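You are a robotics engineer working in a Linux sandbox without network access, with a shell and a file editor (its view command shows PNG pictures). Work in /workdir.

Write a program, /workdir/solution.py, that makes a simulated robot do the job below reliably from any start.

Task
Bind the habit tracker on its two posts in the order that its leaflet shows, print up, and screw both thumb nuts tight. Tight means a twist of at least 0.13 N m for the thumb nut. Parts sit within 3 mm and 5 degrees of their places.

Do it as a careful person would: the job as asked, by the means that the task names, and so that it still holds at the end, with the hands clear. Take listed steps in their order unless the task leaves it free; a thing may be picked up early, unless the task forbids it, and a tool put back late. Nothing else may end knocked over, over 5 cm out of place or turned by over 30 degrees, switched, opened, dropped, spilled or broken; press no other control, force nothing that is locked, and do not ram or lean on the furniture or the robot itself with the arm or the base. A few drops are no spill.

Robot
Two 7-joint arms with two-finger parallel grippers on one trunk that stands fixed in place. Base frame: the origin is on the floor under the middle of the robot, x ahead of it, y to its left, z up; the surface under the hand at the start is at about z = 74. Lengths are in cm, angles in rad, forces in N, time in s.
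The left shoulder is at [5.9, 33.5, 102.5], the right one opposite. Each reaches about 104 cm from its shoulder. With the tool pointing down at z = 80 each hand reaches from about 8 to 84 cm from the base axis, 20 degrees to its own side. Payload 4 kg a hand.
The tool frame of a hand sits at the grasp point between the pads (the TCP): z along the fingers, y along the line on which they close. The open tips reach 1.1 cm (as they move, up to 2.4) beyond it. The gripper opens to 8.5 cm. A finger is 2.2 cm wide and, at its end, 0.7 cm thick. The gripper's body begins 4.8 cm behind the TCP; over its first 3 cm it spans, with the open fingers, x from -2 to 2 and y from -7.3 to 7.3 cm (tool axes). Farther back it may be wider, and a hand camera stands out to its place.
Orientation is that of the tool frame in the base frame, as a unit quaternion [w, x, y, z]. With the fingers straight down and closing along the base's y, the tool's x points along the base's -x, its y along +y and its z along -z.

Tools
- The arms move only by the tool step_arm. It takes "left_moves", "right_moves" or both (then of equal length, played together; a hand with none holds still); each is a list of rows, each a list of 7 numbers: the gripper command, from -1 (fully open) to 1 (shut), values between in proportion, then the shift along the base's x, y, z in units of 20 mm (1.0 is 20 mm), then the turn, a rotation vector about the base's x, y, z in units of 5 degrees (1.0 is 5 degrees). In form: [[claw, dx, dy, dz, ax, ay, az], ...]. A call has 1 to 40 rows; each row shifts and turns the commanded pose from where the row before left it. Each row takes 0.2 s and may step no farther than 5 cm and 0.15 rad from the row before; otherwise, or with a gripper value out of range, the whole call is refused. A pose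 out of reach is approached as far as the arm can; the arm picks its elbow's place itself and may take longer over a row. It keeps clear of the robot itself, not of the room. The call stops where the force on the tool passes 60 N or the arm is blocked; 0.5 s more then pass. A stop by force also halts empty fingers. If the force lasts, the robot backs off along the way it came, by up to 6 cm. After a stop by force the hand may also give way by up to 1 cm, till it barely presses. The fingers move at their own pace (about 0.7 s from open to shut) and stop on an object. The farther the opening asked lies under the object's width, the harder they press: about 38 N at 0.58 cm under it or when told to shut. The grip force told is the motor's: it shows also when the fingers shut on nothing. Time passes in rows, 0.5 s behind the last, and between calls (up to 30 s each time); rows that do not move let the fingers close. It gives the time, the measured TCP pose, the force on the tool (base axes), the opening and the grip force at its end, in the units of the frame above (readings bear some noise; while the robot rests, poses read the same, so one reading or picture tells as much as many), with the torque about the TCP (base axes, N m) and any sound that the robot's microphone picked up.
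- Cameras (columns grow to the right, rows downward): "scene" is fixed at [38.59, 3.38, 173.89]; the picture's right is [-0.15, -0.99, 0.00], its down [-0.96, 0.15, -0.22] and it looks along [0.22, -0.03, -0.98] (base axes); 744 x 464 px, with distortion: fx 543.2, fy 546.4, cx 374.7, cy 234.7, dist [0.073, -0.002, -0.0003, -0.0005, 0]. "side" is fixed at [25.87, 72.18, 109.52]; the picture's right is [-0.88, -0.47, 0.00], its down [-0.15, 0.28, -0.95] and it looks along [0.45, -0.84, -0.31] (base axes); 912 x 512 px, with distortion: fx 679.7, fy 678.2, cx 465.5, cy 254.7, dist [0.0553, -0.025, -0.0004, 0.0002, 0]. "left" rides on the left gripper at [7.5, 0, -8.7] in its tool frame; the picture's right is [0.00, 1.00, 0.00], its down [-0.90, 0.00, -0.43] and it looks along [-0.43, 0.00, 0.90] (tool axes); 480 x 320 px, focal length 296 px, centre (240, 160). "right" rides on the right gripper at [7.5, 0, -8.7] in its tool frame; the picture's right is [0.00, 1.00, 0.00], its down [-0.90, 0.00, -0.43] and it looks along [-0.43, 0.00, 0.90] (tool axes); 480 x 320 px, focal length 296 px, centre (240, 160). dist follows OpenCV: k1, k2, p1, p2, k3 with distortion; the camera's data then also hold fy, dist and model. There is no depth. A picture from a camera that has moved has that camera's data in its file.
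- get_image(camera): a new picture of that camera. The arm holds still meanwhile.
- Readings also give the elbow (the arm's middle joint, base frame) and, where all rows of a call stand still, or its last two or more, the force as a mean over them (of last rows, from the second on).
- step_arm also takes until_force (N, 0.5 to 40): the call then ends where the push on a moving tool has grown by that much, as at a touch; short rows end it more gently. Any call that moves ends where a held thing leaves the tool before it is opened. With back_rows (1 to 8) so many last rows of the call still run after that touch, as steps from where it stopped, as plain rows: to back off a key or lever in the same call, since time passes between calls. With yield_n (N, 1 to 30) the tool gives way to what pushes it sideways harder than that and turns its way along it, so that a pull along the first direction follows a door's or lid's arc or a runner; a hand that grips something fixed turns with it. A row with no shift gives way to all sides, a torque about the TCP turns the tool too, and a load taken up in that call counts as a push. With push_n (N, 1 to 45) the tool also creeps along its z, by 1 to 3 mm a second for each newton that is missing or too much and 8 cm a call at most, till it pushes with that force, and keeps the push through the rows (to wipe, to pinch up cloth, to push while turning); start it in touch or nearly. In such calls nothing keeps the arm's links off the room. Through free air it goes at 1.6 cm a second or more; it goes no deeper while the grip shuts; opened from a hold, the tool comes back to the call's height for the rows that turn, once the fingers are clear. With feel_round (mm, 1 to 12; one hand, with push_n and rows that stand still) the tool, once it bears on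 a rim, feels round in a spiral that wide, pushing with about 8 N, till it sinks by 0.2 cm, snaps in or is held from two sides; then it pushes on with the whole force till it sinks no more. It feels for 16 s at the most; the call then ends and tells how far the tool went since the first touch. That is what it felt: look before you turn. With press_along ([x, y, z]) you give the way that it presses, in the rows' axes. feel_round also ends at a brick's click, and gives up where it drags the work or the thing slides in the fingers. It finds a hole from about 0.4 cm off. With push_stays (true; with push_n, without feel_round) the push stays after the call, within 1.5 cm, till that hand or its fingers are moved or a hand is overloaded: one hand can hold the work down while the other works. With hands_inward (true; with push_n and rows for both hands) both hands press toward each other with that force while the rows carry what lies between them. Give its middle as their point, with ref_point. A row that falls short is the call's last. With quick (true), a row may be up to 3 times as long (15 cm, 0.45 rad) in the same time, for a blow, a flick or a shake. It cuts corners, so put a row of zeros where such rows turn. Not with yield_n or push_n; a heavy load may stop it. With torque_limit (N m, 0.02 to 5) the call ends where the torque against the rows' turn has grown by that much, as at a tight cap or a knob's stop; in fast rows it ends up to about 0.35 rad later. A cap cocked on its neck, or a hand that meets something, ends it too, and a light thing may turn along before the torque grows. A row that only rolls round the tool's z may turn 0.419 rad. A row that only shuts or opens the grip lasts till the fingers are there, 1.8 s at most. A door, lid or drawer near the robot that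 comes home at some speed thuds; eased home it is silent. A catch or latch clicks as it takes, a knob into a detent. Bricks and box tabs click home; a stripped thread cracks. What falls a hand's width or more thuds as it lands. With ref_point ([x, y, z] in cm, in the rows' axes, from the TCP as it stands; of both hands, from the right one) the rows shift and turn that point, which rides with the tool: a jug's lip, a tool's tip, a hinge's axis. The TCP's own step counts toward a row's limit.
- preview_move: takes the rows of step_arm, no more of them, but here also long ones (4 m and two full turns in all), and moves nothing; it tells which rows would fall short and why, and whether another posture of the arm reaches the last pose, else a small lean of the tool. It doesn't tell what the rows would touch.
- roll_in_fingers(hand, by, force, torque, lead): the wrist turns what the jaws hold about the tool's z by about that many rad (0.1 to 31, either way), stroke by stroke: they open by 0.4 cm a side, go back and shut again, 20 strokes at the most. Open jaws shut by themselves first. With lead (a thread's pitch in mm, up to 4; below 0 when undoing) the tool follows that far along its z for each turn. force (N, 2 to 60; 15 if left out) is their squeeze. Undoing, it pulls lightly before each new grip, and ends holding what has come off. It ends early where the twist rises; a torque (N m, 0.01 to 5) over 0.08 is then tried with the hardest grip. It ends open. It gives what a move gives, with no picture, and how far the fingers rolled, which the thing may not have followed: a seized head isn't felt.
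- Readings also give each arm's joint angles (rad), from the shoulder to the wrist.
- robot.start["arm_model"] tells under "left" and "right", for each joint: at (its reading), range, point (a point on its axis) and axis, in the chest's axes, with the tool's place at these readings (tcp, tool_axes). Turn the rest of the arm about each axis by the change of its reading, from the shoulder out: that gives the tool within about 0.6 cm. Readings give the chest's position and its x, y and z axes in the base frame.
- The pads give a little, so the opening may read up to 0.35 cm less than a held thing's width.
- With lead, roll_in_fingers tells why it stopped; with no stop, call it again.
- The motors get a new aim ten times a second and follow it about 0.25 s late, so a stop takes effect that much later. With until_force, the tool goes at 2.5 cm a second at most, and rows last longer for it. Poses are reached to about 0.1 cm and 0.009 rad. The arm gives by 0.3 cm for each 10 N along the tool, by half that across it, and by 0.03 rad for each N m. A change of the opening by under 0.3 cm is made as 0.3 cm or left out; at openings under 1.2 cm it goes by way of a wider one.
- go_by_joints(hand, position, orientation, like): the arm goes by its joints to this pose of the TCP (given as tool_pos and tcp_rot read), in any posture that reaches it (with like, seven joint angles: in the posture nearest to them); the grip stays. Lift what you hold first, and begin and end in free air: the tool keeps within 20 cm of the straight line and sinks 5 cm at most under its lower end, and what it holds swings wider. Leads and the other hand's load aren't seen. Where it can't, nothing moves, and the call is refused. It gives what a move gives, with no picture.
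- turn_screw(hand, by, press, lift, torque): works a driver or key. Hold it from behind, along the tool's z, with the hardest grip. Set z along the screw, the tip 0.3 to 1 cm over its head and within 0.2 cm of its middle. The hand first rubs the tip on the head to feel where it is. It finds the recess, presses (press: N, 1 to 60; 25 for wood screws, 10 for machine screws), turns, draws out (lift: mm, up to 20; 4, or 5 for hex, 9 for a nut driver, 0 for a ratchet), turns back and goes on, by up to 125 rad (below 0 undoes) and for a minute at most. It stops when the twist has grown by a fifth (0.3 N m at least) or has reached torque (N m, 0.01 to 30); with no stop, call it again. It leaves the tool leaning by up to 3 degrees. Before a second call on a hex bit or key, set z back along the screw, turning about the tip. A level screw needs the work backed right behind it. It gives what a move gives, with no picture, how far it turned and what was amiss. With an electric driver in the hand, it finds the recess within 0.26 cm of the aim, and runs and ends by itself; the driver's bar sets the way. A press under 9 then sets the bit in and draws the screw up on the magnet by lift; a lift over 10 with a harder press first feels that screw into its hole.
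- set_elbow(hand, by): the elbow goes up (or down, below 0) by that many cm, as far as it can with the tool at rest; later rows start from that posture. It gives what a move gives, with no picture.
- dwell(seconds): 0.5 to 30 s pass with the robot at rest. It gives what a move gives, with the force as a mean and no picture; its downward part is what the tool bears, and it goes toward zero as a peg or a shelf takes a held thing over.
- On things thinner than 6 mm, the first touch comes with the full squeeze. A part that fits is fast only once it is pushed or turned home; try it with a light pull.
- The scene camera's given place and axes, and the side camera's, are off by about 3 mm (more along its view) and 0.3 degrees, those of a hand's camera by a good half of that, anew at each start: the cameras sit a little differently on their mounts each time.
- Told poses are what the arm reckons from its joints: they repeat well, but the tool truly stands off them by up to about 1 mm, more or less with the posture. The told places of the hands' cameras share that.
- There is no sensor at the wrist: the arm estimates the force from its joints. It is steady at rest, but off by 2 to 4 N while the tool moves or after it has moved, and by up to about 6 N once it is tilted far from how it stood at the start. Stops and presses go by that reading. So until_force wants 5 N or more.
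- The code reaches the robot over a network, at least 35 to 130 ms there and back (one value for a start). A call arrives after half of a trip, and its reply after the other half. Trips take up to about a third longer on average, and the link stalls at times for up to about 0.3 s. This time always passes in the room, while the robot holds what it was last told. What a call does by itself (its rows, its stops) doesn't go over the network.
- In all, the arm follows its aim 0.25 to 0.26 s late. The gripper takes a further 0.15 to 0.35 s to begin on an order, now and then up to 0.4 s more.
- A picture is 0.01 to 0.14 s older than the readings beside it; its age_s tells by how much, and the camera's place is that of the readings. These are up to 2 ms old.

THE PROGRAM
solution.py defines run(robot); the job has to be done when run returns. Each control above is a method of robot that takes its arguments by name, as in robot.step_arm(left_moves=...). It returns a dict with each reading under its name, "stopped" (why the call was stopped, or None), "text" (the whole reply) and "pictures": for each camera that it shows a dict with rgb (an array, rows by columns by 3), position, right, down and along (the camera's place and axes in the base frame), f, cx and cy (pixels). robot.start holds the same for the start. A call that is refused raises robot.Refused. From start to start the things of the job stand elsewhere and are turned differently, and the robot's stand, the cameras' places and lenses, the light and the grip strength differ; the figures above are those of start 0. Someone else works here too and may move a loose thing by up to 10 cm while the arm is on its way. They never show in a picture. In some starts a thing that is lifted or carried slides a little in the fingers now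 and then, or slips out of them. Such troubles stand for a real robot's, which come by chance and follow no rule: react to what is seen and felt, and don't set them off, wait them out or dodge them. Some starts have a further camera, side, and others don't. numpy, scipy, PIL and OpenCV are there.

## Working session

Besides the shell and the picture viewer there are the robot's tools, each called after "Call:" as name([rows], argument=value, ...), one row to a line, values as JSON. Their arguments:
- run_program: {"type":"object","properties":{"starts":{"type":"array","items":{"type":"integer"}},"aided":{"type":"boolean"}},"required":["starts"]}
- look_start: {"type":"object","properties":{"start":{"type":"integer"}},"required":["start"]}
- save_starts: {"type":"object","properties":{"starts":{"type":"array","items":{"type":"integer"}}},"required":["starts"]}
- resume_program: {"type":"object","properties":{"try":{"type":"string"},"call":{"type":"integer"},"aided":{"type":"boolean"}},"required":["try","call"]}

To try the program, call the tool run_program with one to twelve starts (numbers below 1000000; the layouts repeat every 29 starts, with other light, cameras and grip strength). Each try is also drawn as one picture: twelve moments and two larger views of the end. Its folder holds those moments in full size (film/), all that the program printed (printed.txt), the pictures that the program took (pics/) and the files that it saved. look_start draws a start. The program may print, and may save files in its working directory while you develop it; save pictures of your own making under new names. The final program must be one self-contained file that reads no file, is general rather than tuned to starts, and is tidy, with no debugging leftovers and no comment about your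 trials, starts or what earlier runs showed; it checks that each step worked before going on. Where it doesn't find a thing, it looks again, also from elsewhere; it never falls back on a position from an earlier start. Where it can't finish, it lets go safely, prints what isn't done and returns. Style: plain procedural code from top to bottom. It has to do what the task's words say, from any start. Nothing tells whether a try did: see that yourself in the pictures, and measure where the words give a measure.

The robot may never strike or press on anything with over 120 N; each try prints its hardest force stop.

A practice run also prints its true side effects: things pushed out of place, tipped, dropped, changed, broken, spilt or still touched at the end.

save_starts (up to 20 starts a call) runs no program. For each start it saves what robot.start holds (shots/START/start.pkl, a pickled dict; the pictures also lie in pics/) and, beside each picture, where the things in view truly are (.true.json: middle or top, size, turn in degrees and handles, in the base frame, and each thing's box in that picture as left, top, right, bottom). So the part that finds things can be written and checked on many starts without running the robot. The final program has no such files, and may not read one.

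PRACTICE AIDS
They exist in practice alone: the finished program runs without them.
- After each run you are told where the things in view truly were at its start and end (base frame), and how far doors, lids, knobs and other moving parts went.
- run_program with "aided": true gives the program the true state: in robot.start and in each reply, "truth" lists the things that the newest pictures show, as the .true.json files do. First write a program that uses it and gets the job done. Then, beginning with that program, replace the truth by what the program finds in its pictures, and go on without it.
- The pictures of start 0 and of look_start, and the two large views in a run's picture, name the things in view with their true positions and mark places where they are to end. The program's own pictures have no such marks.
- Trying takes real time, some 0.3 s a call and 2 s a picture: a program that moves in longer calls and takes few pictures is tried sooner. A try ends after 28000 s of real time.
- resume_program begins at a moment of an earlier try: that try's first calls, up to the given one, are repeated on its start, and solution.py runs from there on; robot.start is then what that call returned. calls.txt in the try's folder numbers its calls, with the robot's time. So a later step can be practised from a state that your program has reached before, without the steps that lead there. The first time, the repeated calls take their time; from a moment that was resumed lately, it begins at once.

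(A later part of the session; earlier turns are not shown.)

View /workdir/dev/m.png

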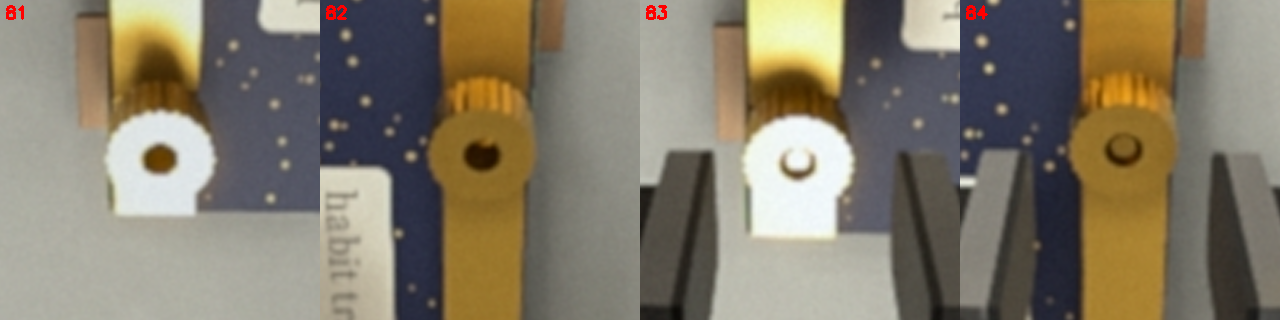

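```bash
cd /workdir/dev; ls; cat p3b.py
```

```text
build.sh
core.py
core_v1.py
core_v2.py
data.py
e1.py
e2.py
e3.py
e4.py
e5.py
e6.py
e7.py
e8.py
ed.py
ev.py
hooks.py
leaf.pkl
lf.py
lib0.py
m.png
m2.png
mkstate.py
mont.py
ortho.py
ov.py
ov0.png
ov1.png
ov2.png
ov3.png
ov4.png
p1.py
p2.py
p3.py
p3b.py
p4.py
samples.pkl
show.py
sm.py
st.py
st012.py
stats.py
t1.py
t10.py
t11.py
t12.py
t13.py
t14.py
t2.py
t3.py
t4.py
t5.py
t6.py
t7.py
t8.py
t9.py
vm.py
vs.py
x1.py
x1b.py
x2.py
x2b.py
x3.py
x4.py


# ---------------------------------------------------------------- the thumb nuts

def nut_grip(towards, lean):
    """The tool's pose in an upright nut's frame when the pads hold it, clear of what it stands on."""
    slope = np.sin(np.radians(lean))
    above = 0.3 + (PAD_WIDTH / 2 - slope) * slope
    return shift(z=above - NUT_HEIGHT / 2) @ pointing(towards, lean) @ shift(slope, 0, -tip_reach(2 * NUT_RADIUS))


def look_past_posts(rig, hand):
    """A view in which the posts' tips are left out, so that neither passes for a loose nut's bore."""
    view = look(rig, hand)
    for tip in post_tips(rig.back[hand]):
        hide(view, tip + np.concatenate([circle([0, 0, z], 0.5, 8)[:, :3] for z in (0.2, -TIP_OVER_SPINE)]))
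    return view


def inspect_nut(rig, guess):
    """Measure a nut near a guess from two sides. Gives the last view and the nut's pose, or two Nones."""
    hand = hover(rig, guess, 19, aside=3.5)
    if hand is None:
        return None, None
    first = look_past_posts(rig, hand)
    rough = measure_nut(first, guess, 3.0)
    if rough is None or not move(rig, hand, rig.goal[hand] @ shift(y=7.0)):
        return None, None
    second = look_past_posts(rig, hand)
    pose = measure_nut(second, rough[:3, 3], 1.6)
    if pose is None:
        return None, None
    pose[:3, 3], miss = meeting_point([first, second], [rough[:3, 3], pose[:3, 3]])
    return (second, pose) if miss < 0.25 and pose[2, 3] > rig.board - BOARD_HEIGHT else (None, None)


def nut_guesses(rig):
    """Places where a loose nut may lie: where it was last, then whatever the overviews show."""
    if NUT in rig.seen:
        yield rig.seen.pop(NUT)[:3, 3]
    back = rig.seen[BACK]
    top = place(back, [0, 0, rig.stacked + NUT_HEIGHT / 2])[0]
    for view in overviews(rig):
        on_stack = spot_nuts(view, top, 8)[:2]
        hide(view, place(back, lattice([-3.0, 3.0], [-8.5, 7.6], [0, POST_HEIGHT + 0.2])))
        yield from spot_nuts(view, np.r_[back[:2, 3], rig.board + 0.3], 50)[:5]
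        yield from on_stack


def find_nut(rig):
    """A close view of a loose nut, and its pose."""
    empty = []
    for guess in nut_guesses(rig):
        if sum(np.linalg.norm(guess - earlier) < 2 for earlier in empty) < 2:
            view, pose = inspect_nut(rig, guess)
            if pose is not None and np.linalg.norm((post_tips(rig.seen[BACK]) - pose[:3, 3])[:, :2], axis=1).min() > 0.8:
                rig.seen[NUT] = pose
                return view, pose
            empty.append(guess)
    raise RuntimeError("no loose thumb nut was found")


def post_sight(hold):
    """Where a nut has to be, from a post's tip, for the camera to look past it and nearly straight down on the tip."""
    camera = place(hold, CAMERA_PLACE)[0, :2]
    ahead = hold[:2, 0] / np.linalg.norm(hold[:2, 0])
    return shift(*-max(camera @ ahead - 2.5, 2.5) * ahead, NUT_HEIGHT + 1.2)


def plan_delivery(rig, hand, post, lean):
    """The cost of bringing a nut to a post with this lean of the hand, and the best heading for it."""
    tip = shift(*post_tips(rig.back[hand])[post])
    options = []
    for towards in SIDE[hand] * np.arange(60, 300, 15):
        hold = nut_grip(towards, lean)
        poses = tip @ hold, shift(y=SIDE_STEP[post]) @ tip @ hold, tip @ post_sight(hold) @ hold
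        options.append((strain(rig, hand, *poses) / 2 + abs(abs(towards) - 180) / 40, towards))
    return min(options)


def awkward_roll(hand, tool):
    return abs(SIDE[hand] * roll_and_lean(tool, 163 * SIDE[hand])[0] - 150) / 100


def pick_cost(rig, hand, tool, view, pose, tried):
    """How awkward it is to take a nut with the tool in this pose."""
    cost = strain(rig, hand, tool, shift(z=6) @ tool) / 2
    if np.isfinite(cost):
        around = np.concatenate([circle(pose[:3, 3] - [0, 0, NUT_HEIGHT / 2], r, 30)[:, :3] for r in (2, 3, 4)])
        cost += 25 * clutter(view, around, tool, NUT_GAP)
        cost += 25 * max(0.6 - room(rig, tool, NUT_GAP), 0) - 0.1 * SIDE[hand] * (pose - rig.seen[BACK])[1, 3]
        cost += awkward_roll(hand, tool)
        cost += 2 * sum(abs(tool - earlier)[:3, :3].max() < 0.3 for earlier in tried)
    return cost


def plan_nut(rig, post, view, pose, tried):
    """The best hand, its pose at an upright nut, and its hold of that nut at the post."""
    options = []
    for hand in SIDE:
        for lean in (0, 15, 25, 35):
            cost, towards = plan_delivery(rig, hand, post, lean)
            for tool in (shift(*pose[:3, 3]) @ nut_grip(angle, lean) for angle in range(0, 360, 15)):
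                total = cost + lean / 8 + pick_cost(rig, hand, tool, view, pose, tried)
                options.append((total, hand, tool, nut_grip(towards, lean)))
    cost, *plan = min(options, key=lambda option: option[0])
    if not np.isfinite(cost):
        raise RuntimeError("a thumb nut lies out of reach")
    return plan


def pick_nut(rig, hand, pose, tool):
    """Take a nut, after a last look from above it, and lift it. Gives whether it is held."""
    take_turn(rig, hand)
    if not travel(rig, hand, shift(z=6.2) @ tool):
        return False
    grip(rig, hand, NUT_GAP)
    rig.load = (hand, 2 * NUT_RADIUS)
    view = look(rig, hand)
    fresh = measure_nut(view, pose[:3, 3], 0.8)
    if fresh is None:
        return False
    sight = fresh[:3, 3] - view.position
    off = view.position + sight * (pose[2, 3] - view.position[2]) / sight[2] - pose[:3, 3]
    tool = shift(*off) @ tool
    if not feel_to(rig, hand, shift(z=1.5) @ tool, 0.5):
        return False
    if not feel_to(rig, hand, tool):
        if (rig.goal[hand] - tool)[2, 3] > 0.3:
            return False
        rise(rig, hand, 0.2)
    grip(rig, hand, 0.0)
    return holds(rig, hand, 2 * NUT_RADIUS) and rise(rig, hand, 2.0) and holds(rig, hand, 2 * NUT_RADIUS)


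def set_down(rig, hand, tool):
    """Carry the hand's load to over this pose and let it go there."""
    if holds(rig, hand, rig.load[1]):
        travel(rig, hand, shift(z=1.5) @ tool)
    let_go(rig)


def free_spot(rig, hand):
    """A bare place on the board, in the lane between the stack and this hand's row of sheets."""
    for spot in place(rig.seen[BACK], lattice([-8, -14, -2], 13 * SIDE[hand], -SHEETS[BACK].thickness)):
        if hover(rig, spot, 22, [hand]) and len(spot_nuts(look(rig, hand), spot, 3.6)) == 0:
            return spot
    raise RuntimeError("there is no free place for standing a thumb nut up")


def lying_nut_grip(pose, towards, roll, lean):
    """The tool's pose with the pads on a lying nut's flanks and clear of the ground, and how deep they reach."""
    tool = shift(*pose[:3, 3]) @ turn(z=towards) @ turn(x=roll) @ pointing(0, lean)
    lowest = place(tool, lattice([-1.1, 1.1], [-1.6, 1.6]))[:, 2].min() - pose[2, 3]
    depth = (NUT_RADIUS - 0.2 + lowest) / -tool[2, 2]
    return tool @ shift(z=max(depth, 0.0) - tip_reach(2 * NUT_RADIUS)), depth


def stand_up(rig, view, pose, tried):
    """Take a nut that lies on its side, tip it most of the way up and set it down, so that it falls on its face."""
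    axis = np.degrees(np.arctan2(pose[1, 2], pose[0, 2]))
    options = []
    for hand in SIDE:
        for lean, tipped in ((-30, 35), (30, -35), (-15, 47), (15, -47), (0, 60)):
            for towards in (axis, axis + 180):
                for roll in (0, -15, 15, -28, 28):
                    tool, depth = lying_nut_grip(pose, towards, roll, lean)
                    cost = abs(tipped) / 5 + abs(roll) / 4 + 30 * max(-depth, 0)
                    options.append((cost + pick_cost(rig, hand, tool, view, pose, tried), hand, tool, tipped))
    cost, hand, tool, tipped = min(options, key=lambda option: option[0])
    if not np.isfinite(cost):
        raise RuntimeError("a thumb nut lies on its side out of reach")
    tried.append(tool)
    spot = free_spot(rig, hand) + [0, 0, NUT_RADIUS]
    rests = [shift(*spot) @ pointing(angle, tipped) @ shift(z=-tip_reach(2 * NUT_RADIUS)) for angle in range(0, 360, 15)]
    rest = min(rests, key=lambda rest: strain(rig, hand, rest, shift(z=8) @ rest) + awkward_roll(hand, rest)
               + 25 * max(1.0 - room(rig, rest, NUT_GAP), 0) + abs(rest[1, 2]) * 5)
    if pick_nut(rig, hand, pose, tool):
        if travel(rig, hand, shift(z=7) @ rest):
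            rig.seen[NUT], tool = shift(*spot), rest
        set_down(rig, hand, tool)
    let_go(rig)


def measure_nut_hold(rig, hand, hold, spot):
    """Press the held nut flat on a spot of the spine bar, which squares it in the pads and tells its height.

    Gives the tool's pose in the nut's frame, or None.
    """
    standing = shift(*spot) @ shift(z=NUT_HEIGHT / 2)
    if not (move(rig, hand, shift(z=2.2) @ standing @ hold) and feel_to(rig, hand, shift(z=0.7) @ standing @ hold, 0.5)):
        return None
    if feel_to(rig, hand, shift(z=-1.0) @ standing @ hold, 0.08) or not holds(rig, hand, 2 * NUT_RADIUS):
        return None
    view = look(rig, hand)
    x, y, _ = (view.tool @ np.linalg.inv(hold))[:3, 3]
    pose, clearness = measure_upright_nut(view, np.array([x, y, standing[2, 3]]), 0.7)
    return between(pose, view.tool) if clearness > 0.35 else None


def lower_nut(rig, hand, on_tip):
    """Lower the held nut from just over a post till it bears. Gives how far it went below the post's tip."""
    move(rig, hand, shift(z=0.7) @ on_tip, 1.0)
    look(rig, hand)
    feel_to(rig, hand, shift(z=0.25) @ on_tip)
    for _ in range(2):
        move(rig, hand, shift(z=-THREAD_START - 0.8) @ on_tip, 0.06, until_force=5.5)
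        sunk = (on_tip - reported_pose(rig, hand))[2, 3]
        if sunk > THREAD_START - 0.15:
            break
    return sunk


def seat_nut(rig, hand, post, hold):
    """Carry the held nut to a post and set it on the thread. Gives the post's tip if it sits there, else None."""
    tip = post_tips(rig.back[hand])[post]
    for aim in ((0, 0), (0, 0), (0.15, 0), (-0.15, 0), (0, 0.15), (0, -0.15), (0.3, 0), (-0.3, 0)):
        if not (travel(rig, hand, shift(*tip) @ post_sight(hold) @ hold) and holds(rig, hand, 2 * NUT_RADIUS)):
            return None
        tip, _ = measure_post(look(rig, hand), tip)
        hold = measure_nut_hold(rig, hand, hold, tip + [0, SIDE_STEP[post], -TIP_OVER_SPINE])
        if hold is None or not rise(rig, hand, TIP_OVER_SPINE + 0.7):
            return None
        sunk = lower_nut(rig, hand, shift(*tip) @ shift(*hold[:2, :2] @ aim, NUT_HEIGHT / 2) @ hold)
        if -0.2 < sunk - THREAD_START < 0.35 and holds(rig, hand, 2 * NUT_RADIUS):
            return tip
        rise(rig, hand, 1.0, 0.3)
    return None


def nut_on_post(rig, hand, guess):
    """The middle of a nut on a post, seen from opposite sides as the hand turns over it, or None."""
    views, places = [], []
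    for towards in 180 * SIDE[hand] + np.array([-90, 90]):
        if not travel(rig, hand, shift(*guess) @ shift(z=2.3) @ nut_grip(towards, 0)):
            return None
        views.append(look(rig, hand))
        pose, clearness = measure_upright_nut(views[-1], guess, 0.9)
        places.append(pose[:3, 3])
        if clearness < 0.15:
            return None
    middle, miss = meeting_point(views, places)
    return middle if miss < 0.15 and abs(middle[2] - guess[2]) < 1.0 else None


def tighten(rig, post, tip):
    """Screw down the nut that sits on the post with this tip till it is tight. Gives False if none is there."""
    hand = min(SIDE, key=lambda hand: np.linalg.norm(tip - rig.shoulder[hand]))
    take_turn(rig, hand)
    hold = nut_grip(180 * SIDE[hand] + 90, 0)
    start = post_tips(rig.back[hand])[post][2] - THREAD_START + NUT_HEIGHT / 2
    end = start + THREAD_START - TIP_OVER_SPINE
    middle, twisted = np.r_[tip[:2], start], False
    for torque in (TORQUE, TORQUE, TORQUE, LEAST_TORQUE, LEAST_TORQUE, None):
        seen = nut_on_post(rig, hand, middle)
        if seen is not None:
            middle = seen
            if twisted and seen[2] < end + 0.35:
                return True
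        if torque is None:
            break
        tool = shift(*middle[:2], np.clip(middle[2], end + 0.1, start + 0.1)) @ hold
        grip(rig, hand, NUT_GAP)
        if travel(rig, hand, shift(z=2.3) @ tool) and feel_to(rig, hand, shift(z=1.2) @ tool) and feel_to(rig, hand, tool):
            grip(rig, hand, 2 * NUT_RADIUS - 0.4)
            if not holds(rig, hand, 2 * NUT_RADIUS):
                rig.load = (hand, 2 * NUT_RADIUS)
                release(rig)
                return False
            twisted = roll_down(rig, hand, torque, end + hold[2, 3] - 0.2)
            middle[2] = end
        rise(rig, hand, 2.3)
    raise RuntimeError("a thumb nut would not come tight")


def roll_down(rig, hand, torque, lowest):
    """Roll the nut between the fingers down its thread, the tool no lower than given. Gives whether it took the torque."""
    for _ in range(3):
        rig.now = rig.robot.roll_in_fingers(hand=hand, by=31, force=20, torque=torque, lead=THREAD_PITCH_MM)
        rig.goal[hand] = reported_pose(rig, hand)
        if rig.now["stopped"] or rig.goal[hand][2, 3] < lowest:
            break
    rig.claw[hand] = claw_for(NUT_GAP)
    return "torque asked for" in (rig.now["stopped"] or "")


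def fasten_nut(rig, post):
    tried = []
    for _ in range(10):
        view, pose = find_nut(rig)
        if tilt(pose) > 45:
            stand_up(rig, view, pose, tried)
            continue
        hand, tool, hold = plan_nut(rig, post, view, pose, tried)
        tried.append(tool)
        if not pick_nut(rig, hand, pose, tool):
            let_go(rig)
            continue
        tip = seat_nut(rig, hand, post, hold)
        if tip is None and holds(rig, hand, 2 * NUT_RADIUS):
            set_down(rig, hand, tool)
            continue
        release(rig)
        tip = post_tips(rig.back[hand])[post] if tip is None else tip
        rig.seen[NUT] = shift(*tip) @ shift(0, SIDE_STEP[post], NUT_HEIGHT / 2 - TIP_OVER_SPINE)
        if tighten(rig, post, tip):
            del rig.seen[NUT]
            return
    raise RuntimeError("a thumb nut would not go onto its post")
```

```bash
cd /workdir/dev; cat p3.py p4.py
```

```text
# ---------------------------------------------------------------- getting to know the workplace

def survey(rig):
    """Note roughly where the sheets lie, as far as the first overview that shows the back cover has them."""
    for view in overviews(rig):
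        found = {}
        for name in sorted(SHEETS, key=lambda name: (name == SPINE, name == BACK)):
            pose, score = spot_sheet(view, name, np.array([65.0, 0.0, rig.board + 0.8]), 48)
            if score > 0.55:
                found[name] = pose
                hide(view, place(pose, outline(-SHEETS[name].width / 2, SHEETS[name].width / 2)[:, :3]))
        if BACK in found and inspect_back(rig, found.pop(BACK)):
            rig.seen.update({name: facing_like(pose, rig.seen[BACK]) for name, pose in found.items()})
            return
    raise RuntimeError("the back cover with its posts was not found")


def calibrate(rig, hand, view):
    """Learn a hand camera's colour cast from the board and its true place from its own fingertips."""
    view.hidden[:] = 0
    error, share = camera_error(view, view.tool, rig.now[hand + "_finger_gap"])
    if share > 0.75:
        rig.gain[hand], rig.camera_error[hand] = view.gain, error


def inspect_back(rig, guess):
    """Measure the back cover with each hand, held as it will be over the posts. Gives whether that worked."""
    guess = facing_like(guess, np.eye(4))
    for hand in SIDE:
        for distance in (22, 25, 28):
            if hand not in rig.camera_error and hover(rig, guess[:3, 3], distance, [hand], 90 + SIDE[hand] * heading(guess)):
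                calibrate(rig, hand, look(rig, hand))
        if hand not in rig.camera_error:
            return False
        poses = []
        for height in (10.0, 6.5, 5.8):
            holds_over = [levelled(facing_like(guess, np.eye(4))) @ shift(z=height) @ grip_pose(FRONT, hand, lean)
                          for lean in (0, 15, 25)]
            over = min(holds_over, key=lambda pose: strain(rig, hand, pose) + tilt(pose @ turn(y=180)) / 4)
            take_turn(rig, hand)
            if not travel(rig, hand, over):
                return False
            view = look(rig, hand)
            guess, share = measure_sheet(view, BACK, levelled(guess), (0.8, 0.8, 0.8, 0, 0, 3))
            if share < 0.6:
                return False
            poses.append(guess)
        guess = max((guess, guess @ turn(z=180)), key=lambda pose: sum(measure_post(view, top)[1] for top in post_tips(pose)))
        rig.back[hand] = (facing_like(poses[-2], guess) + guess) / 2
    rig.seen[BACK] = guess
    rig.board = np.mean([back[2, 3] for back in rig.back.values()]) - SHEETS[BACK].thickness
    return True


def learn_order(rig):
    """Find the leaflet behind the board, from above anything that stands there, and read its steps."""
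    stack, table = rig.seen[BACK][:3, 3], rig.board - BOARD_HEIGHT
    for hand, facing, back_off, pitch in (("left", 0, 10, 42), ("left", 0, 16, 46), ("right", 0, 10, 42),
                                          ("left", 30, 10, 42), ("right", -30, 10, 42),
                                          ("left", 60, 10, 42), ("right", -60, 10, 42)):
        frame = shift(stack[0], stack[1] + 4 * SIDE[hand], table) @ turn(z=facing)
        take_turn(rig, hand)
        if not (travel(rig, hand, frame @ shift(-back_off - 8, 0, 34) @ pointing(0, -15))
                and move(rig, hand, frame @ shift(-back_off, 0, 40) @ pointing(0, -pitch))):
            continue
        view = look(rig, hand)
        leaflet, score = spot_leaflet(view, place(frame, [22, 0, 0])[0], facing)
        order = read_leaflet(view, leaflet) if score > 0.7 else None
        move(rig, hand, frame @ shift(-back_off - 8, 0, 26) @ pointing(45 * SIDE[hand]))
        if order:
            rig.leaflet = leaflet
            return order
    raise RuntimeError("the leaflet could not be read")


# ---------------------------------------------------------------- stacking the sheets

def grip_pose(name, hand, lean, along=0.4):
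    """The tool's pose in a sheet's frame when the pads hold its long edges; `along` goes toward the camera."""
    depth = SHEETS[name].thickness + GRIP_DEPTH - PAD_WIDTH / 2 * np.sin(np.radians(abs(lean)))
    return (shift(0, -SIDE[hand] * along, -depth) @ pointing(90 * SIDE[hand], lean)
            @ shift(z=-tip_reach(SHEETS[name].width)))


def seat(rig, hand, name, height):
    """The pose of a sheet on the posts with its underside this high over the back cover."""
    sheet = SHEETS[name]
    return rig.back[hand] @ shift(SHEETS[BACK].holes - sheet.holes, 0, height + sheet.thickness)


def is_stacked(rig, hand, name, pose):
    wanted = seat(rig, hand, name, rig.stacked)
    off = place(pose, hole_places(name)) - place(wanted, hole_places(name))
    return np.linalg.norm(off[:, :2], axis=1).max() < 0.4 and abs(off[:, 2]).max() < 0.5


def plan_sheet(rig, name, pose, view=None, tried=()):
    """The best hand and grip for taking a sheet from this pose to the posts."""
    gap = SHEETS[name].width + 0.8
    beside = place(pose, lattice([-gap / 2 - 0.5, gap / 2 + 0.5], np.linspace(-7, 7, 30), -SHEETS[name].thickness - GRIP_DEPTH))
    options = []
    for hand in SIDE:
        for lean in (0, 15, 25, -15):
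            for along in (0.4, 1.3, -0.6, 2.4, -1.4, 3.6) if view else (0.4,):
                hold = grip_pose(name, hand, lean, along)
                tool = pose @ hold
                cost = strain(rig, hand, tool, shift(z=6) @ tool, seat(rig, hand, name, POST_HEIGHT + 1.5) @ hold) / 2
                if np.isfinite(cost):
                    cost += abs(lean) / 4 + abs(along - 0.4) - 0.3 * SIDE[hand] * (pose - rig.seen[BACK])[1, 3]
                    cost += 2 * sum(np.allclose(hold, earlier) for earlier in tried)
                    if view:
                        cost += 15 * clutter(view, beside, tool, gap) + 15 * max(0.5 - room(rig, tool, gap), 0)
                    options.append((cost, hand, hold))
    return min(options, key=lambda option: option[0])[1:] if options else (None, None)


def inspect_sheet(rig, name, guess):
    """Look for a sheet near a guess, from above and then, against glare, aslant.

    Gives the hand that looked, its view and the sheet's pose, or three Nones.
    """
    for distance, quarter, leans in ((25, 0, (0, 15, 30, 45)), (30, 90, (0, 15, 30, 45)), (22, 0, (30, 45))):
        hand, _ = plan_sheet(rig, name, levelled(guess))
        hands = [hand] if hand else list(SIDE)
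        hand = hover(rig, guess[:3, 3], distance, hands, 90 + SIDE[hands[0]] * heading(guess) + quarter, leans=leans)
        if hand is None:
            continue
        view = look(rig, hand)
        guess, share = locate_sheet(view, name, guess, [guess[2, 3], *rig.board + np.array([1.0, 3.0, 5.0])])
        if share > 0.62:
            return hand, view, facing_like(guess, rig.seen[BACK]) if name == SPINE else guess
    return None, None, None


def find_sheet(rig, name):
    """A close view of a sheet: where it was last seen, or else wherever an overview shows it."""
    if name in rig.seen:
        hand, view, pose = inspect_sheet(rig, name, rig.seen[name])
        if pose is not None:
            return hand, view, pose
    for overview in overviews(rig):
        guess, score = spot_sheet(overview, name, np.r_[rig.seen[BACK][:2, 3], rig.board + 1.0], 48)
        if score > 0.45:
            hand, view, pose = inspect_sheet(rig, name, facing_like(guess, rig.seen[BACK]))
            if pose is not None:
                return hand, view, pose
    raise RuntimeError(f"the {name} was not found")


def settled(pose):
    return levelled(pose) if tilt(pose) < 3 else pose


def pick_sheet(rig, name, pose, hand, hold):
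    """Take a sheet by its long edges, after a last look from just above it. Gives whether it is held."""
    width = SHEETS[name].width
    take_turn(rig, hand)
    if not travel(rig, hand, shift(z=4) @ settled(pose) @ hold):
        return False
    fresh, share = measure_sheet(look(rig, hand), name, pose, LYING)
    if share < 0.55 or np.linalg.norm((fresh - pose)[:3, 3]) > 1.5:
        return False
    rig.seen[name] = fresh
    tool = settled(fresh) @ hold
    grip(rig, hand, width + 0.9)
    if not feel_to(rig, hand, tool @ shift(z=-1.5), 0.5):
        return False
    if not feel_to(rig, hand, tool):
        short = between(rig.goal[hand], tool)[2, 3]
        if short > GRIP_DEPTH + SHEETS[name].thickness:
            return False
        move(rig, hand, rig.goal[hand] @ shift(z=-0.25))
    grip(rig, hand, width - 0.8)
    rig.load = (hand, width)
    return holds(rig, hand, width)


def measure_hold(rig, hand, name, hold):
    """The tool's pose in the held sheet's frame as the hand camera shows it, or None if the sheet is gone."""
    if not holds(rig, hand, SHEETS[name].width):
        return None
    view = look(rig, hand)
    pose, share = measure_sheet(view, name, view.tool @ np.linalg.inv(hold), HELD)
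    return between(pose, view.tool) if share > 0.55 else hold


def thread_sheet(rig, hand, name, hold):
    """Carry a held sheet over the posts and lower it onto them. Gives whether it is on both."""
    over = seat(rig, hand, name, POST_HEIGHT + 1.6)
    if not rise(rig, hand, max((over @ hold - rig.goal[hand])[2, 3], 2.0)):
        return False
    for x, y, twist in ((0, 0, 0), (0, 0, 0), (0, 0, 0), (0.13, 0, 0), (-0.13, 0, 0), (0, 0.13, 0), (0, -0.13, 0),
                        (0, 0, 1.3), (0, 0, -1.3)):
        hold = measure_hold(rig, hand, name, hold)
        if hold is None or not move(rig, hand, over @ hold):
            return False
        earlier, hold = hold, measure_hold(rig, hand, name, hold)
        if hold is None:
            return False
        if np.linalg.norm((hold - earlier)[:3, 3]) > 0.5:
            continue
        aim = shift(x, y) @ turn(z=twist) @ hold
        if not feel_to(rig, hand, seat(rig, hand, name, POST_HEIGHT + 0.4) @ aim, 0.5):
            rise(rig, hand, 1.0)
            continue
        if feel_to(rig, hand, seat(rig, hand, name, POST_HEIGHT - 0.7) @ aim, 0.1):
            tips = place(aim, lattice([-1.1, 1.1], 0, tip_reach(SHEETS[name].width)))
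            below = max(-tips[:, 2].min() - SHEETS[name].thickness, 0.0)
            feel_to(rig, hand, seat(rig, hand, name, min(rig.stacked + below + 0.25, POST_HEIGHT - 0.7)) @ aim, 0.35)
            return True
        if not holds(rig, hand, SHEETS[name].width):
            return False
        rise(rig, hand, 1.5)
    return False


def let_go(rig):
    """Open the hand that has a load, after lowering it till it touches, and lift the hand clear."""
    if rig.load is not None:
        hand, width = rig.load
        if holds(rig, hand, width):
            feel_to(rig, hand, shift(z=rig.board - BOARD_HEIGHT - rig.goal[hand][2, 3]) @ rig.goal[hand], 0.3)
            rise(rig, hand, 0.2)
        release(rig)


def release(rig):
    hand, width = rig.load
    grip(rig, hand, width + 1.0)
    rig.load = None
    rise(rig, hand, max(rig.board + POST_HEIGHT + 4.2 - rig.goal[hand][2, 3], 1.5))
    grip(rig, hand, FULL_GAP)


def stack_sheet(rig, name):
    tried = []
    for _ in range(10):
        hand, view, pose = find_sheet(rig, name)
        rig.seen[name] = pose
        if is_stacked(rig, hand, name, pose):
            break
        hand, hold = plan_sheet(rig, name, settled(pose), view, tried)
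        if hand is None:
            raise RuntimeError(f"the {name} lies out of reach")
        tried.append(hold)
        picked = pick_sheet(rig, name, pose, hand, hold)
        if picked and thread_sheet(rig, hand, name, hold):
            release(rig)
            rig.seen[name], share = measure_sheet(look(rig, hand), name, seat(rig, hand, name, rig.stacked), HELD)
            if share > 0.6 and is_stacked(rig, hand, name, rig.seen[name]):
                break
        elif picked:
            if holds(rig, hand, SHEETS[name].width):
                travel(rig, hand, shift(z=5) @ levelled(pose) @ hold)
            under = levelled(rig.goal[hand] @ np.linalg.inv(hold))
            rig.seen[name] = shift(z=rig.board + 1.0 - under[2, 3]) @ under
        let_go(rig)
    else:
        raise RuntimeError(f"the {name} would not go onto the posts")
    rig.stacked += SHEETS[name].thickness


# ---------------------------------------------------------------- the job

def run(robot):
    start = robot.start
    chest, axes = np.array(start["chest position"]), np.array(start["chest axes"])
    rig = SimpleNamespace(
        robot=robot, now=start, goal={}, claw={hand: -1.0 for hand in SIDE}, load=None,
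        shoulder={hand: chest + start["arm_model"][hand]["point"][1] @ axes for hand in SIDE},
        reading_error={hand: np.zeros(3) for hand in SIDE}, camera_error={}, gain={},
        board=TABLE_GUESS + BOARD_HEIGHT, leaflet=None, back={}, seen={}, stacked=0.0)
    to_do = ["stack the sheets", "tighten the first thumb nut", "tighten the second thumb nut"]
    try:
        for hand in SIDE:
            rig.goal[hand] = reported_pose(rig, hand)
            tuck_elbow(rig, hand)
        survey(rig)
        order = learn_order(rig)
        to_do[:1] = [f"stack the {name}" for name in order]
        for name in order:
            stack_sheet(rig, name)
            to_do.pop(0)
        for post in (0, 1):
            fasten_nut(rig, post)
            to_do.pop(0)
        print("The habit tracker is bound and both thumb nuts are tight.")
    except (RuntimeError, robot.Refused) as trouble:
        print(f"Stopped: {trouble}. Not done: {', '.join(to_do)}.")
    try:
        let_go(rig)
        for hand in SIDE:
            park(rig, hand)
    except (RuntimeError, robot.Refused) as trouble:
        print(f"The hands could not be drawn back: {trouble}.")
```

```bash
cd /workdir/dev; cat p2.py
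```

```text
# ---------------------------------------------------------------- moving the arms

def pointing(towards, lean=0.0):
    """The tool's fingers down, turned about the vertical, then leaning about the line on which they close."""
    return turn(z=towards) @ turn(y=180 + lean)


def reported_pose(rig, hand):
    w, x, y, z = rig.now[hand + "_tcp_rot"]
    pose = shift(*(np.array(rig.now[hand + "_tool_pos"]) - rig.reading_error[hand]))
    pose[:3, :3] = Rotation.from_quat([x, y, z, w]).as_matrix()
    return pose


def roll_and_lean(pose, near):
    """A tool pose's turn about the vertical, within half a turn of `near`, and its lean as a rotation vector."""
    upright = pose @ turn(y=180)
    _, _, z, w = Rotation.from_matrix(upright[:3, :3]).as_quat()
    roll = near + (np.degrees(2 * np.arctan2(z, w)) - near + 180) % 360 - 180
    return np.r_[roll, Rotation.from_matrix((turn(z=-roll) @ upright)[:3, :3]).as_rotvec(degrees=True)]


def strain(rig, hand, *poses):
    """How near these poses come to the arm's limits: 0 when they are easy, infinite when out of reach.

    The wrist is kept from swinging outside the shoulder's line, where walls and furniture may stand.
    """
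    total = 0.0
    for pose in poses:
        wrist = place(pose, [0, 0, -WRIST_LENGTH])[0] - rig.shoulder[hand]
        span, outward = np.linalg.norm(wrist), SIDE[hand] * wrist[1]
        roll = SIDE[hand] * roll_and_lean(pose, 163 * SIDE[hand])[0]
        if not (30 < span < FULL_REACH and -1 < roll < 305 and outward < 10):
            return np.inf
        total += max(span - EASY_REACH, 0) ** 2 + max(outward + 4, 0) ** 2 / 8
    return total


def route(hand, start, end, pace):
    """Poses along the straight way from start to end, `pace` cm apart, which turn the wrist within its range."""
    first, last = (roll_and_lean(pose, 163 * SIDE[hand]) for pose in (start, end))
    change, way = last - first, (end - start)[:3, 3]
    count = int(np.ceil(max(np.linalg.norm(way) / pace, (abs(change[0]) + np.linalg.norm(change[1:])) / 8, 1)))
    return [shift(*start[:3, 3] + share * way) @ turn(z=first[0] + share * change[0])
            @ turn(*first[1:] + share * change[1:]) @ turn(y=180) for share in np.linspace(0, 1, count + 1)]


def move(rig, hand, pose, pace=3.0, **options):
    """Go straight to a pose, by `pace` cm a row. Gives whether the tool got there."""
    poses = route(hand, rig.goal[hand], pose, pace)
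    rows = [[rig.claw[hand], *((after - before)[:3, 3] / 2).tolist(),
             *(Rotation.from_matrix(after[:3, :3] @ before[:3, :3].T).as_rotvec(degrees=True) / 5).tolist()]
            for before, after in zip(poses, poses[1:])]
    for index in range(0, len(rows), 40):
        rig.now = rig.robot.step_arm(**{hand + "_moves": rows[index:index + 40]}, **options)
        if rig.now["stopped"]:
            break
    reached = reported_pose(rig, hand)
    arrived = not rig.now["stopped"] and np.linalg.norm((reached - pose)[:3, 3]) < 0.6
    rig.goal[hand] = pose if arrived else reached
    return arrived


def feel_to(rig, hand, pose, pace=0.15):
    """Go slowly to a pose and stop at a touch. Gives whether the way was free."""
    return move(rig, hand, pose, pace, until_force=7)


def rise(rig, hand, by, pace=1.5):
    return move(rig, hand, shift(z=by) @ rig.goal[hand], pace)


def claw_for(gap):
    return float(np.clip(1 - 2 * gap / FULL_GAP, -1, 1))


def grip(rig, hand, gap):
    rig.claw[hand] = claw_for(gap)
    rig.now = rig.robot.step_arm(**{hand + "_moves": [[rig.claw[hand], 0, 0, 0, 0, 0, 0]]})
    return rig.now[hand + "_finger_gap"]


def holds(rig, hand, width):
    return abs(rig.now[hand + "_finger_gap"] - width + 0.1) < 0.4 and rig.now[hand + "_grasp_force"] > 5


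def tuck_elbow(rig, hand):
    """Swing an elbow that stands outward in, away from whatever is beside the robot, with the tool at rest."""
    for _ in range(4):
        joints = np.array(rig.now[hand + "_joint angles"])
        if joints[2] > 0:
            return
        like = joints + 0.3 * np.array([np.cos(joints[1]), 0, 1, 0, -np.sin(joints[1]), 0, 0])
        try:
            rig.now = rig.robot.go_by_joints(hand=hand, position=list(rig.now[hand + "_tool_pos"]),
                                             orientation=list(rig.now[hand + "_tcp_rot"]), like=like.tolist())
        except rig.robot.Refused:
            return
        rig.goal[hand] = reported_pose(rig, hand)


def stations(rig, hand, start, end):
    """The poses by which to get from start to end: straight where that is free, else nearer to the trunk."""
    gap = rig.now[hand + "_finger_gap"]
    for back in (0, 8, 16, 24):
        stops = [start, shift(-back) @ start, shift(-back) @ end, end] if back else [start, end]
        way = [pose for leg in zip(stops, stops[1:]) for pose in route(hand, *leg, 3.0)[1:-1]]
        if np.isfinite(strain(rig, hand, *way)) and all(room(rig, pose, gap) > 0 for pose in way):
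            return stops[1:]
    return [end]


def travel(rig, hand, pose):
    """Go to a pose by way of a height at which the fingers and their load clear the posts."""
    ceiling = rig.board + POST_HEIGHT + 4.0
    if rig.goal[hand][2, 3] < ceiling - 0.3 and not rise(rig, hand, ceiling - rig.goal[hand][2, 3]):
        return False
    if rig.load is None:
        tuck_elbow(rig, hand)
    over = shift(z=max(ceiling - pose[2, 3], 0)) @ pose
    if not all(move(rig, hand, station) for station in stations(rig, hand, rig.goal[hand], over)):
        return False
    return pose[2, 3] >= ceiling or move(rig, hand, pose, 0.5, until_force=10)


def park(rig, hand):
    """Draw a hand back, out of the other's way and of the scene camera's sight."""
    rest = shift(34, 27 * SIDE[hand] + 6, TABLE_GUESS + 21) @ pointing(90 * SIDE[hand])
    if np.linalg.norm((rig.goal[hand] - rest)[:3, 3]) > 2 and not (travel(rig, hand, rest) or travel(rig, hand, rest)):
        raise RuntimeError(f"the {hand} arm can't draw back")


def take_turn(rig, hand):
    for other in SIDE:
        if other != hand:
            park(rig, other)


def room(rig, pose, gap):
    """The least distance of the hand from the stack, the leaflet and the board."""
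    tip = tip_reach(gap)
    pads = lattice([-1.1, 1.1], [-gap / 2 - 0.7, gap / 2 + 0.7], [tip, tip - 1])
    body = np.r_[lattice([-1.0, 1.0], [-gap / 2 - 1.7, -gap / 2, gap / 2, gap / 2 + 1.7], [tip - 1.8, tip - 2.8]),
                 lattice([-1.8, 0, 1.8], np.linspace(-1, 1, 7) * (gap / 2 + 3.0), tip - 3.8),
                 lattice([-2, 0, 2], np.linspace(-7.3, 7.3, 9), [-4.8, -7.8]),
                 lattice([-4.5, 0, 4.5], [-4.5, 0, 4.5], [-9, -13, -18, -24, -31]),
                 lattice([5.5, 7.5, 9.5], [-2.3, 0, 2.3], [-7, -11])]
    points = place(pose, np.r_[body, pads])
    least = points[:len(body), 2].min() - rig.board - 0.3
    boxes = []
    if BACK in rig.seen:
        stack = rig.seen[BACK]
        boxes.append((stack, [-3.0, -8.4, -2], [3.0, 7.5, rig.stacked]))
        boxes += [(shift(*top), [-0.9, -0.9, -POST_HEIGHT], [0.9, 0.9, 0.8]) for top in post_tips(stack)]
    if rig.leaflet is not None:
        boxes.append((rig.leaflet, [-1, -LEAFLET_WIDTH / 2, -20], [LEAFLET_HEIGHT, LEAFLET_WIDTH / 2, 0.3]))
    for frame, low, high in boxes:
        local = place(np.linalg.inv(frame), points)
        beyond = np.maximum(np.array(low) - local, local - high)
        least = min(least, (np.linalg.norm(np.maximum(beyond, 0), axis=1) + np.minimum(beyond.max(1), 0)).min())
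    return least


def clutter(view, around, pose, gap):
    """How much of the ground under the fingers differs from the bare ground at the points around (0 to 1)."""
    around = project(view, around)[None]
    grounds = sample(view.maps["vivid"], around)[visible(view, around)]
    ground = np.percentile(grounds, 30) if len(grounds) else 0.0
    aside = gap / 2 + np.array([0, 0.3, 0.6, 0.9])
    feet = place(pose, lattice(np.linspace(-1.3, 1.3, 9), np.r_[-aside, aside], tip_reach(gap)))
    pixels = project(view, feet)[None]
    unlike = ramp(abs(sample(view.maps["vivid"], pixels) - ground), 0.1, 0.2)
    return np.where(visible(view, pixels), unlike, 0.1).mean()


# ---------------------------------------------------------------- looking

def look(rig, camera):
    """A new view, with the fingers and the leaflet's pictures left out."""
    view = make_view(rig.robot.get_image(camera=camera)["pictures"][camera], rig.gain.get(camera))
    if camera in SIDE:
        view.tool = rig.goal[camera] = tool_of(view)
        rig.reading_error[camera] = np.array(rig.now[camera + "_tool_pos"]) - view.tool[:3, 3]
        view.position = view.position - view.tool[:3, :3] @ rig.camera_error.get(camera, np.zeros(3))
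        hide_fingers(view, view.tool, rig.now[camera + "_finger_gap"])
    if rig.leaflet is not None:
        sheet = place(rig.leaflet, lattice(np.linspace(0, LEAFLET_HEIGHT, 12), np.linspace(-1, 1, 12) * LEAFLET_WIDTH / 2))
        sheet = sheet[(sheet - view.position) @ view.axes[2] > 3]
        if len(sheet):
            hide(view, sheet)
    return view


def hover(rig, target, distance, hands=tuple(SIDE), towards=90.0, aside=0.0, leans=(0, 15, 30, 45)):
    """Bring a hand camera over a target. Gives the hand, or None.

    With `aside`, the hand stands that far toward its -y, and has room for a look from as far toward its +y.
    """
    offset = np.array(CAMERA_PLACE) + [-0.27 * distance, 0, 0.96 * distance]
    options = []
    for hand in hands:
        for roll in np.arange(0, 360, 22.5):
            for lean in leans:
                middle = shift(*target) @ pointing(SIDE[hand] * (towards + roll), lean) @ shift(*-offset)
                poses = [middle @ shift(y=y) for y in sorted({-aside, aside})]
                cost = strain(rig, hand, *poses) + lean / 5 + min(roll, 360 - roll) / 8 - 0.2 * SIDE[hand] * target[1]
                options.append((cost, hand, poses))
    for cost, hand, poses in sorted(options, key=lambda option: option[0]):
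        if np.isfinite(cost) and min(room(rig, pose, FULL_GAP) for pose in poses) > 1.5:
            take_turn(rig, hand)
            if rig.claw[hand] > -1:
                rise(rig, hand, 2.0)
                grip(rig, hand, FULL_GAP)
            return hand if travel(rig, hand, poses[0]) else None
    return None


def overviews(rig):
    """Views of the whole table, one after the other: from the fixed cameras, then from the hands."""
    for hand in SIDE:
        park(rig, hand)
    for camera in ("scene", "side"):
        if camera in rig.robot.start["pictures"]:
            yield look(rig, camera)
    middle = rig.seen[BACK][:3, 3] if BACK in rig.seen else np.array([60.0, 0.0, rig.board])
    for y in (0, -22, 22, -40, 40):
        for x in (-12, 8):
            hand = hover(rig, middle + [x, y, 0], 34)
            if hand:
                yield look(rig, hand)
```

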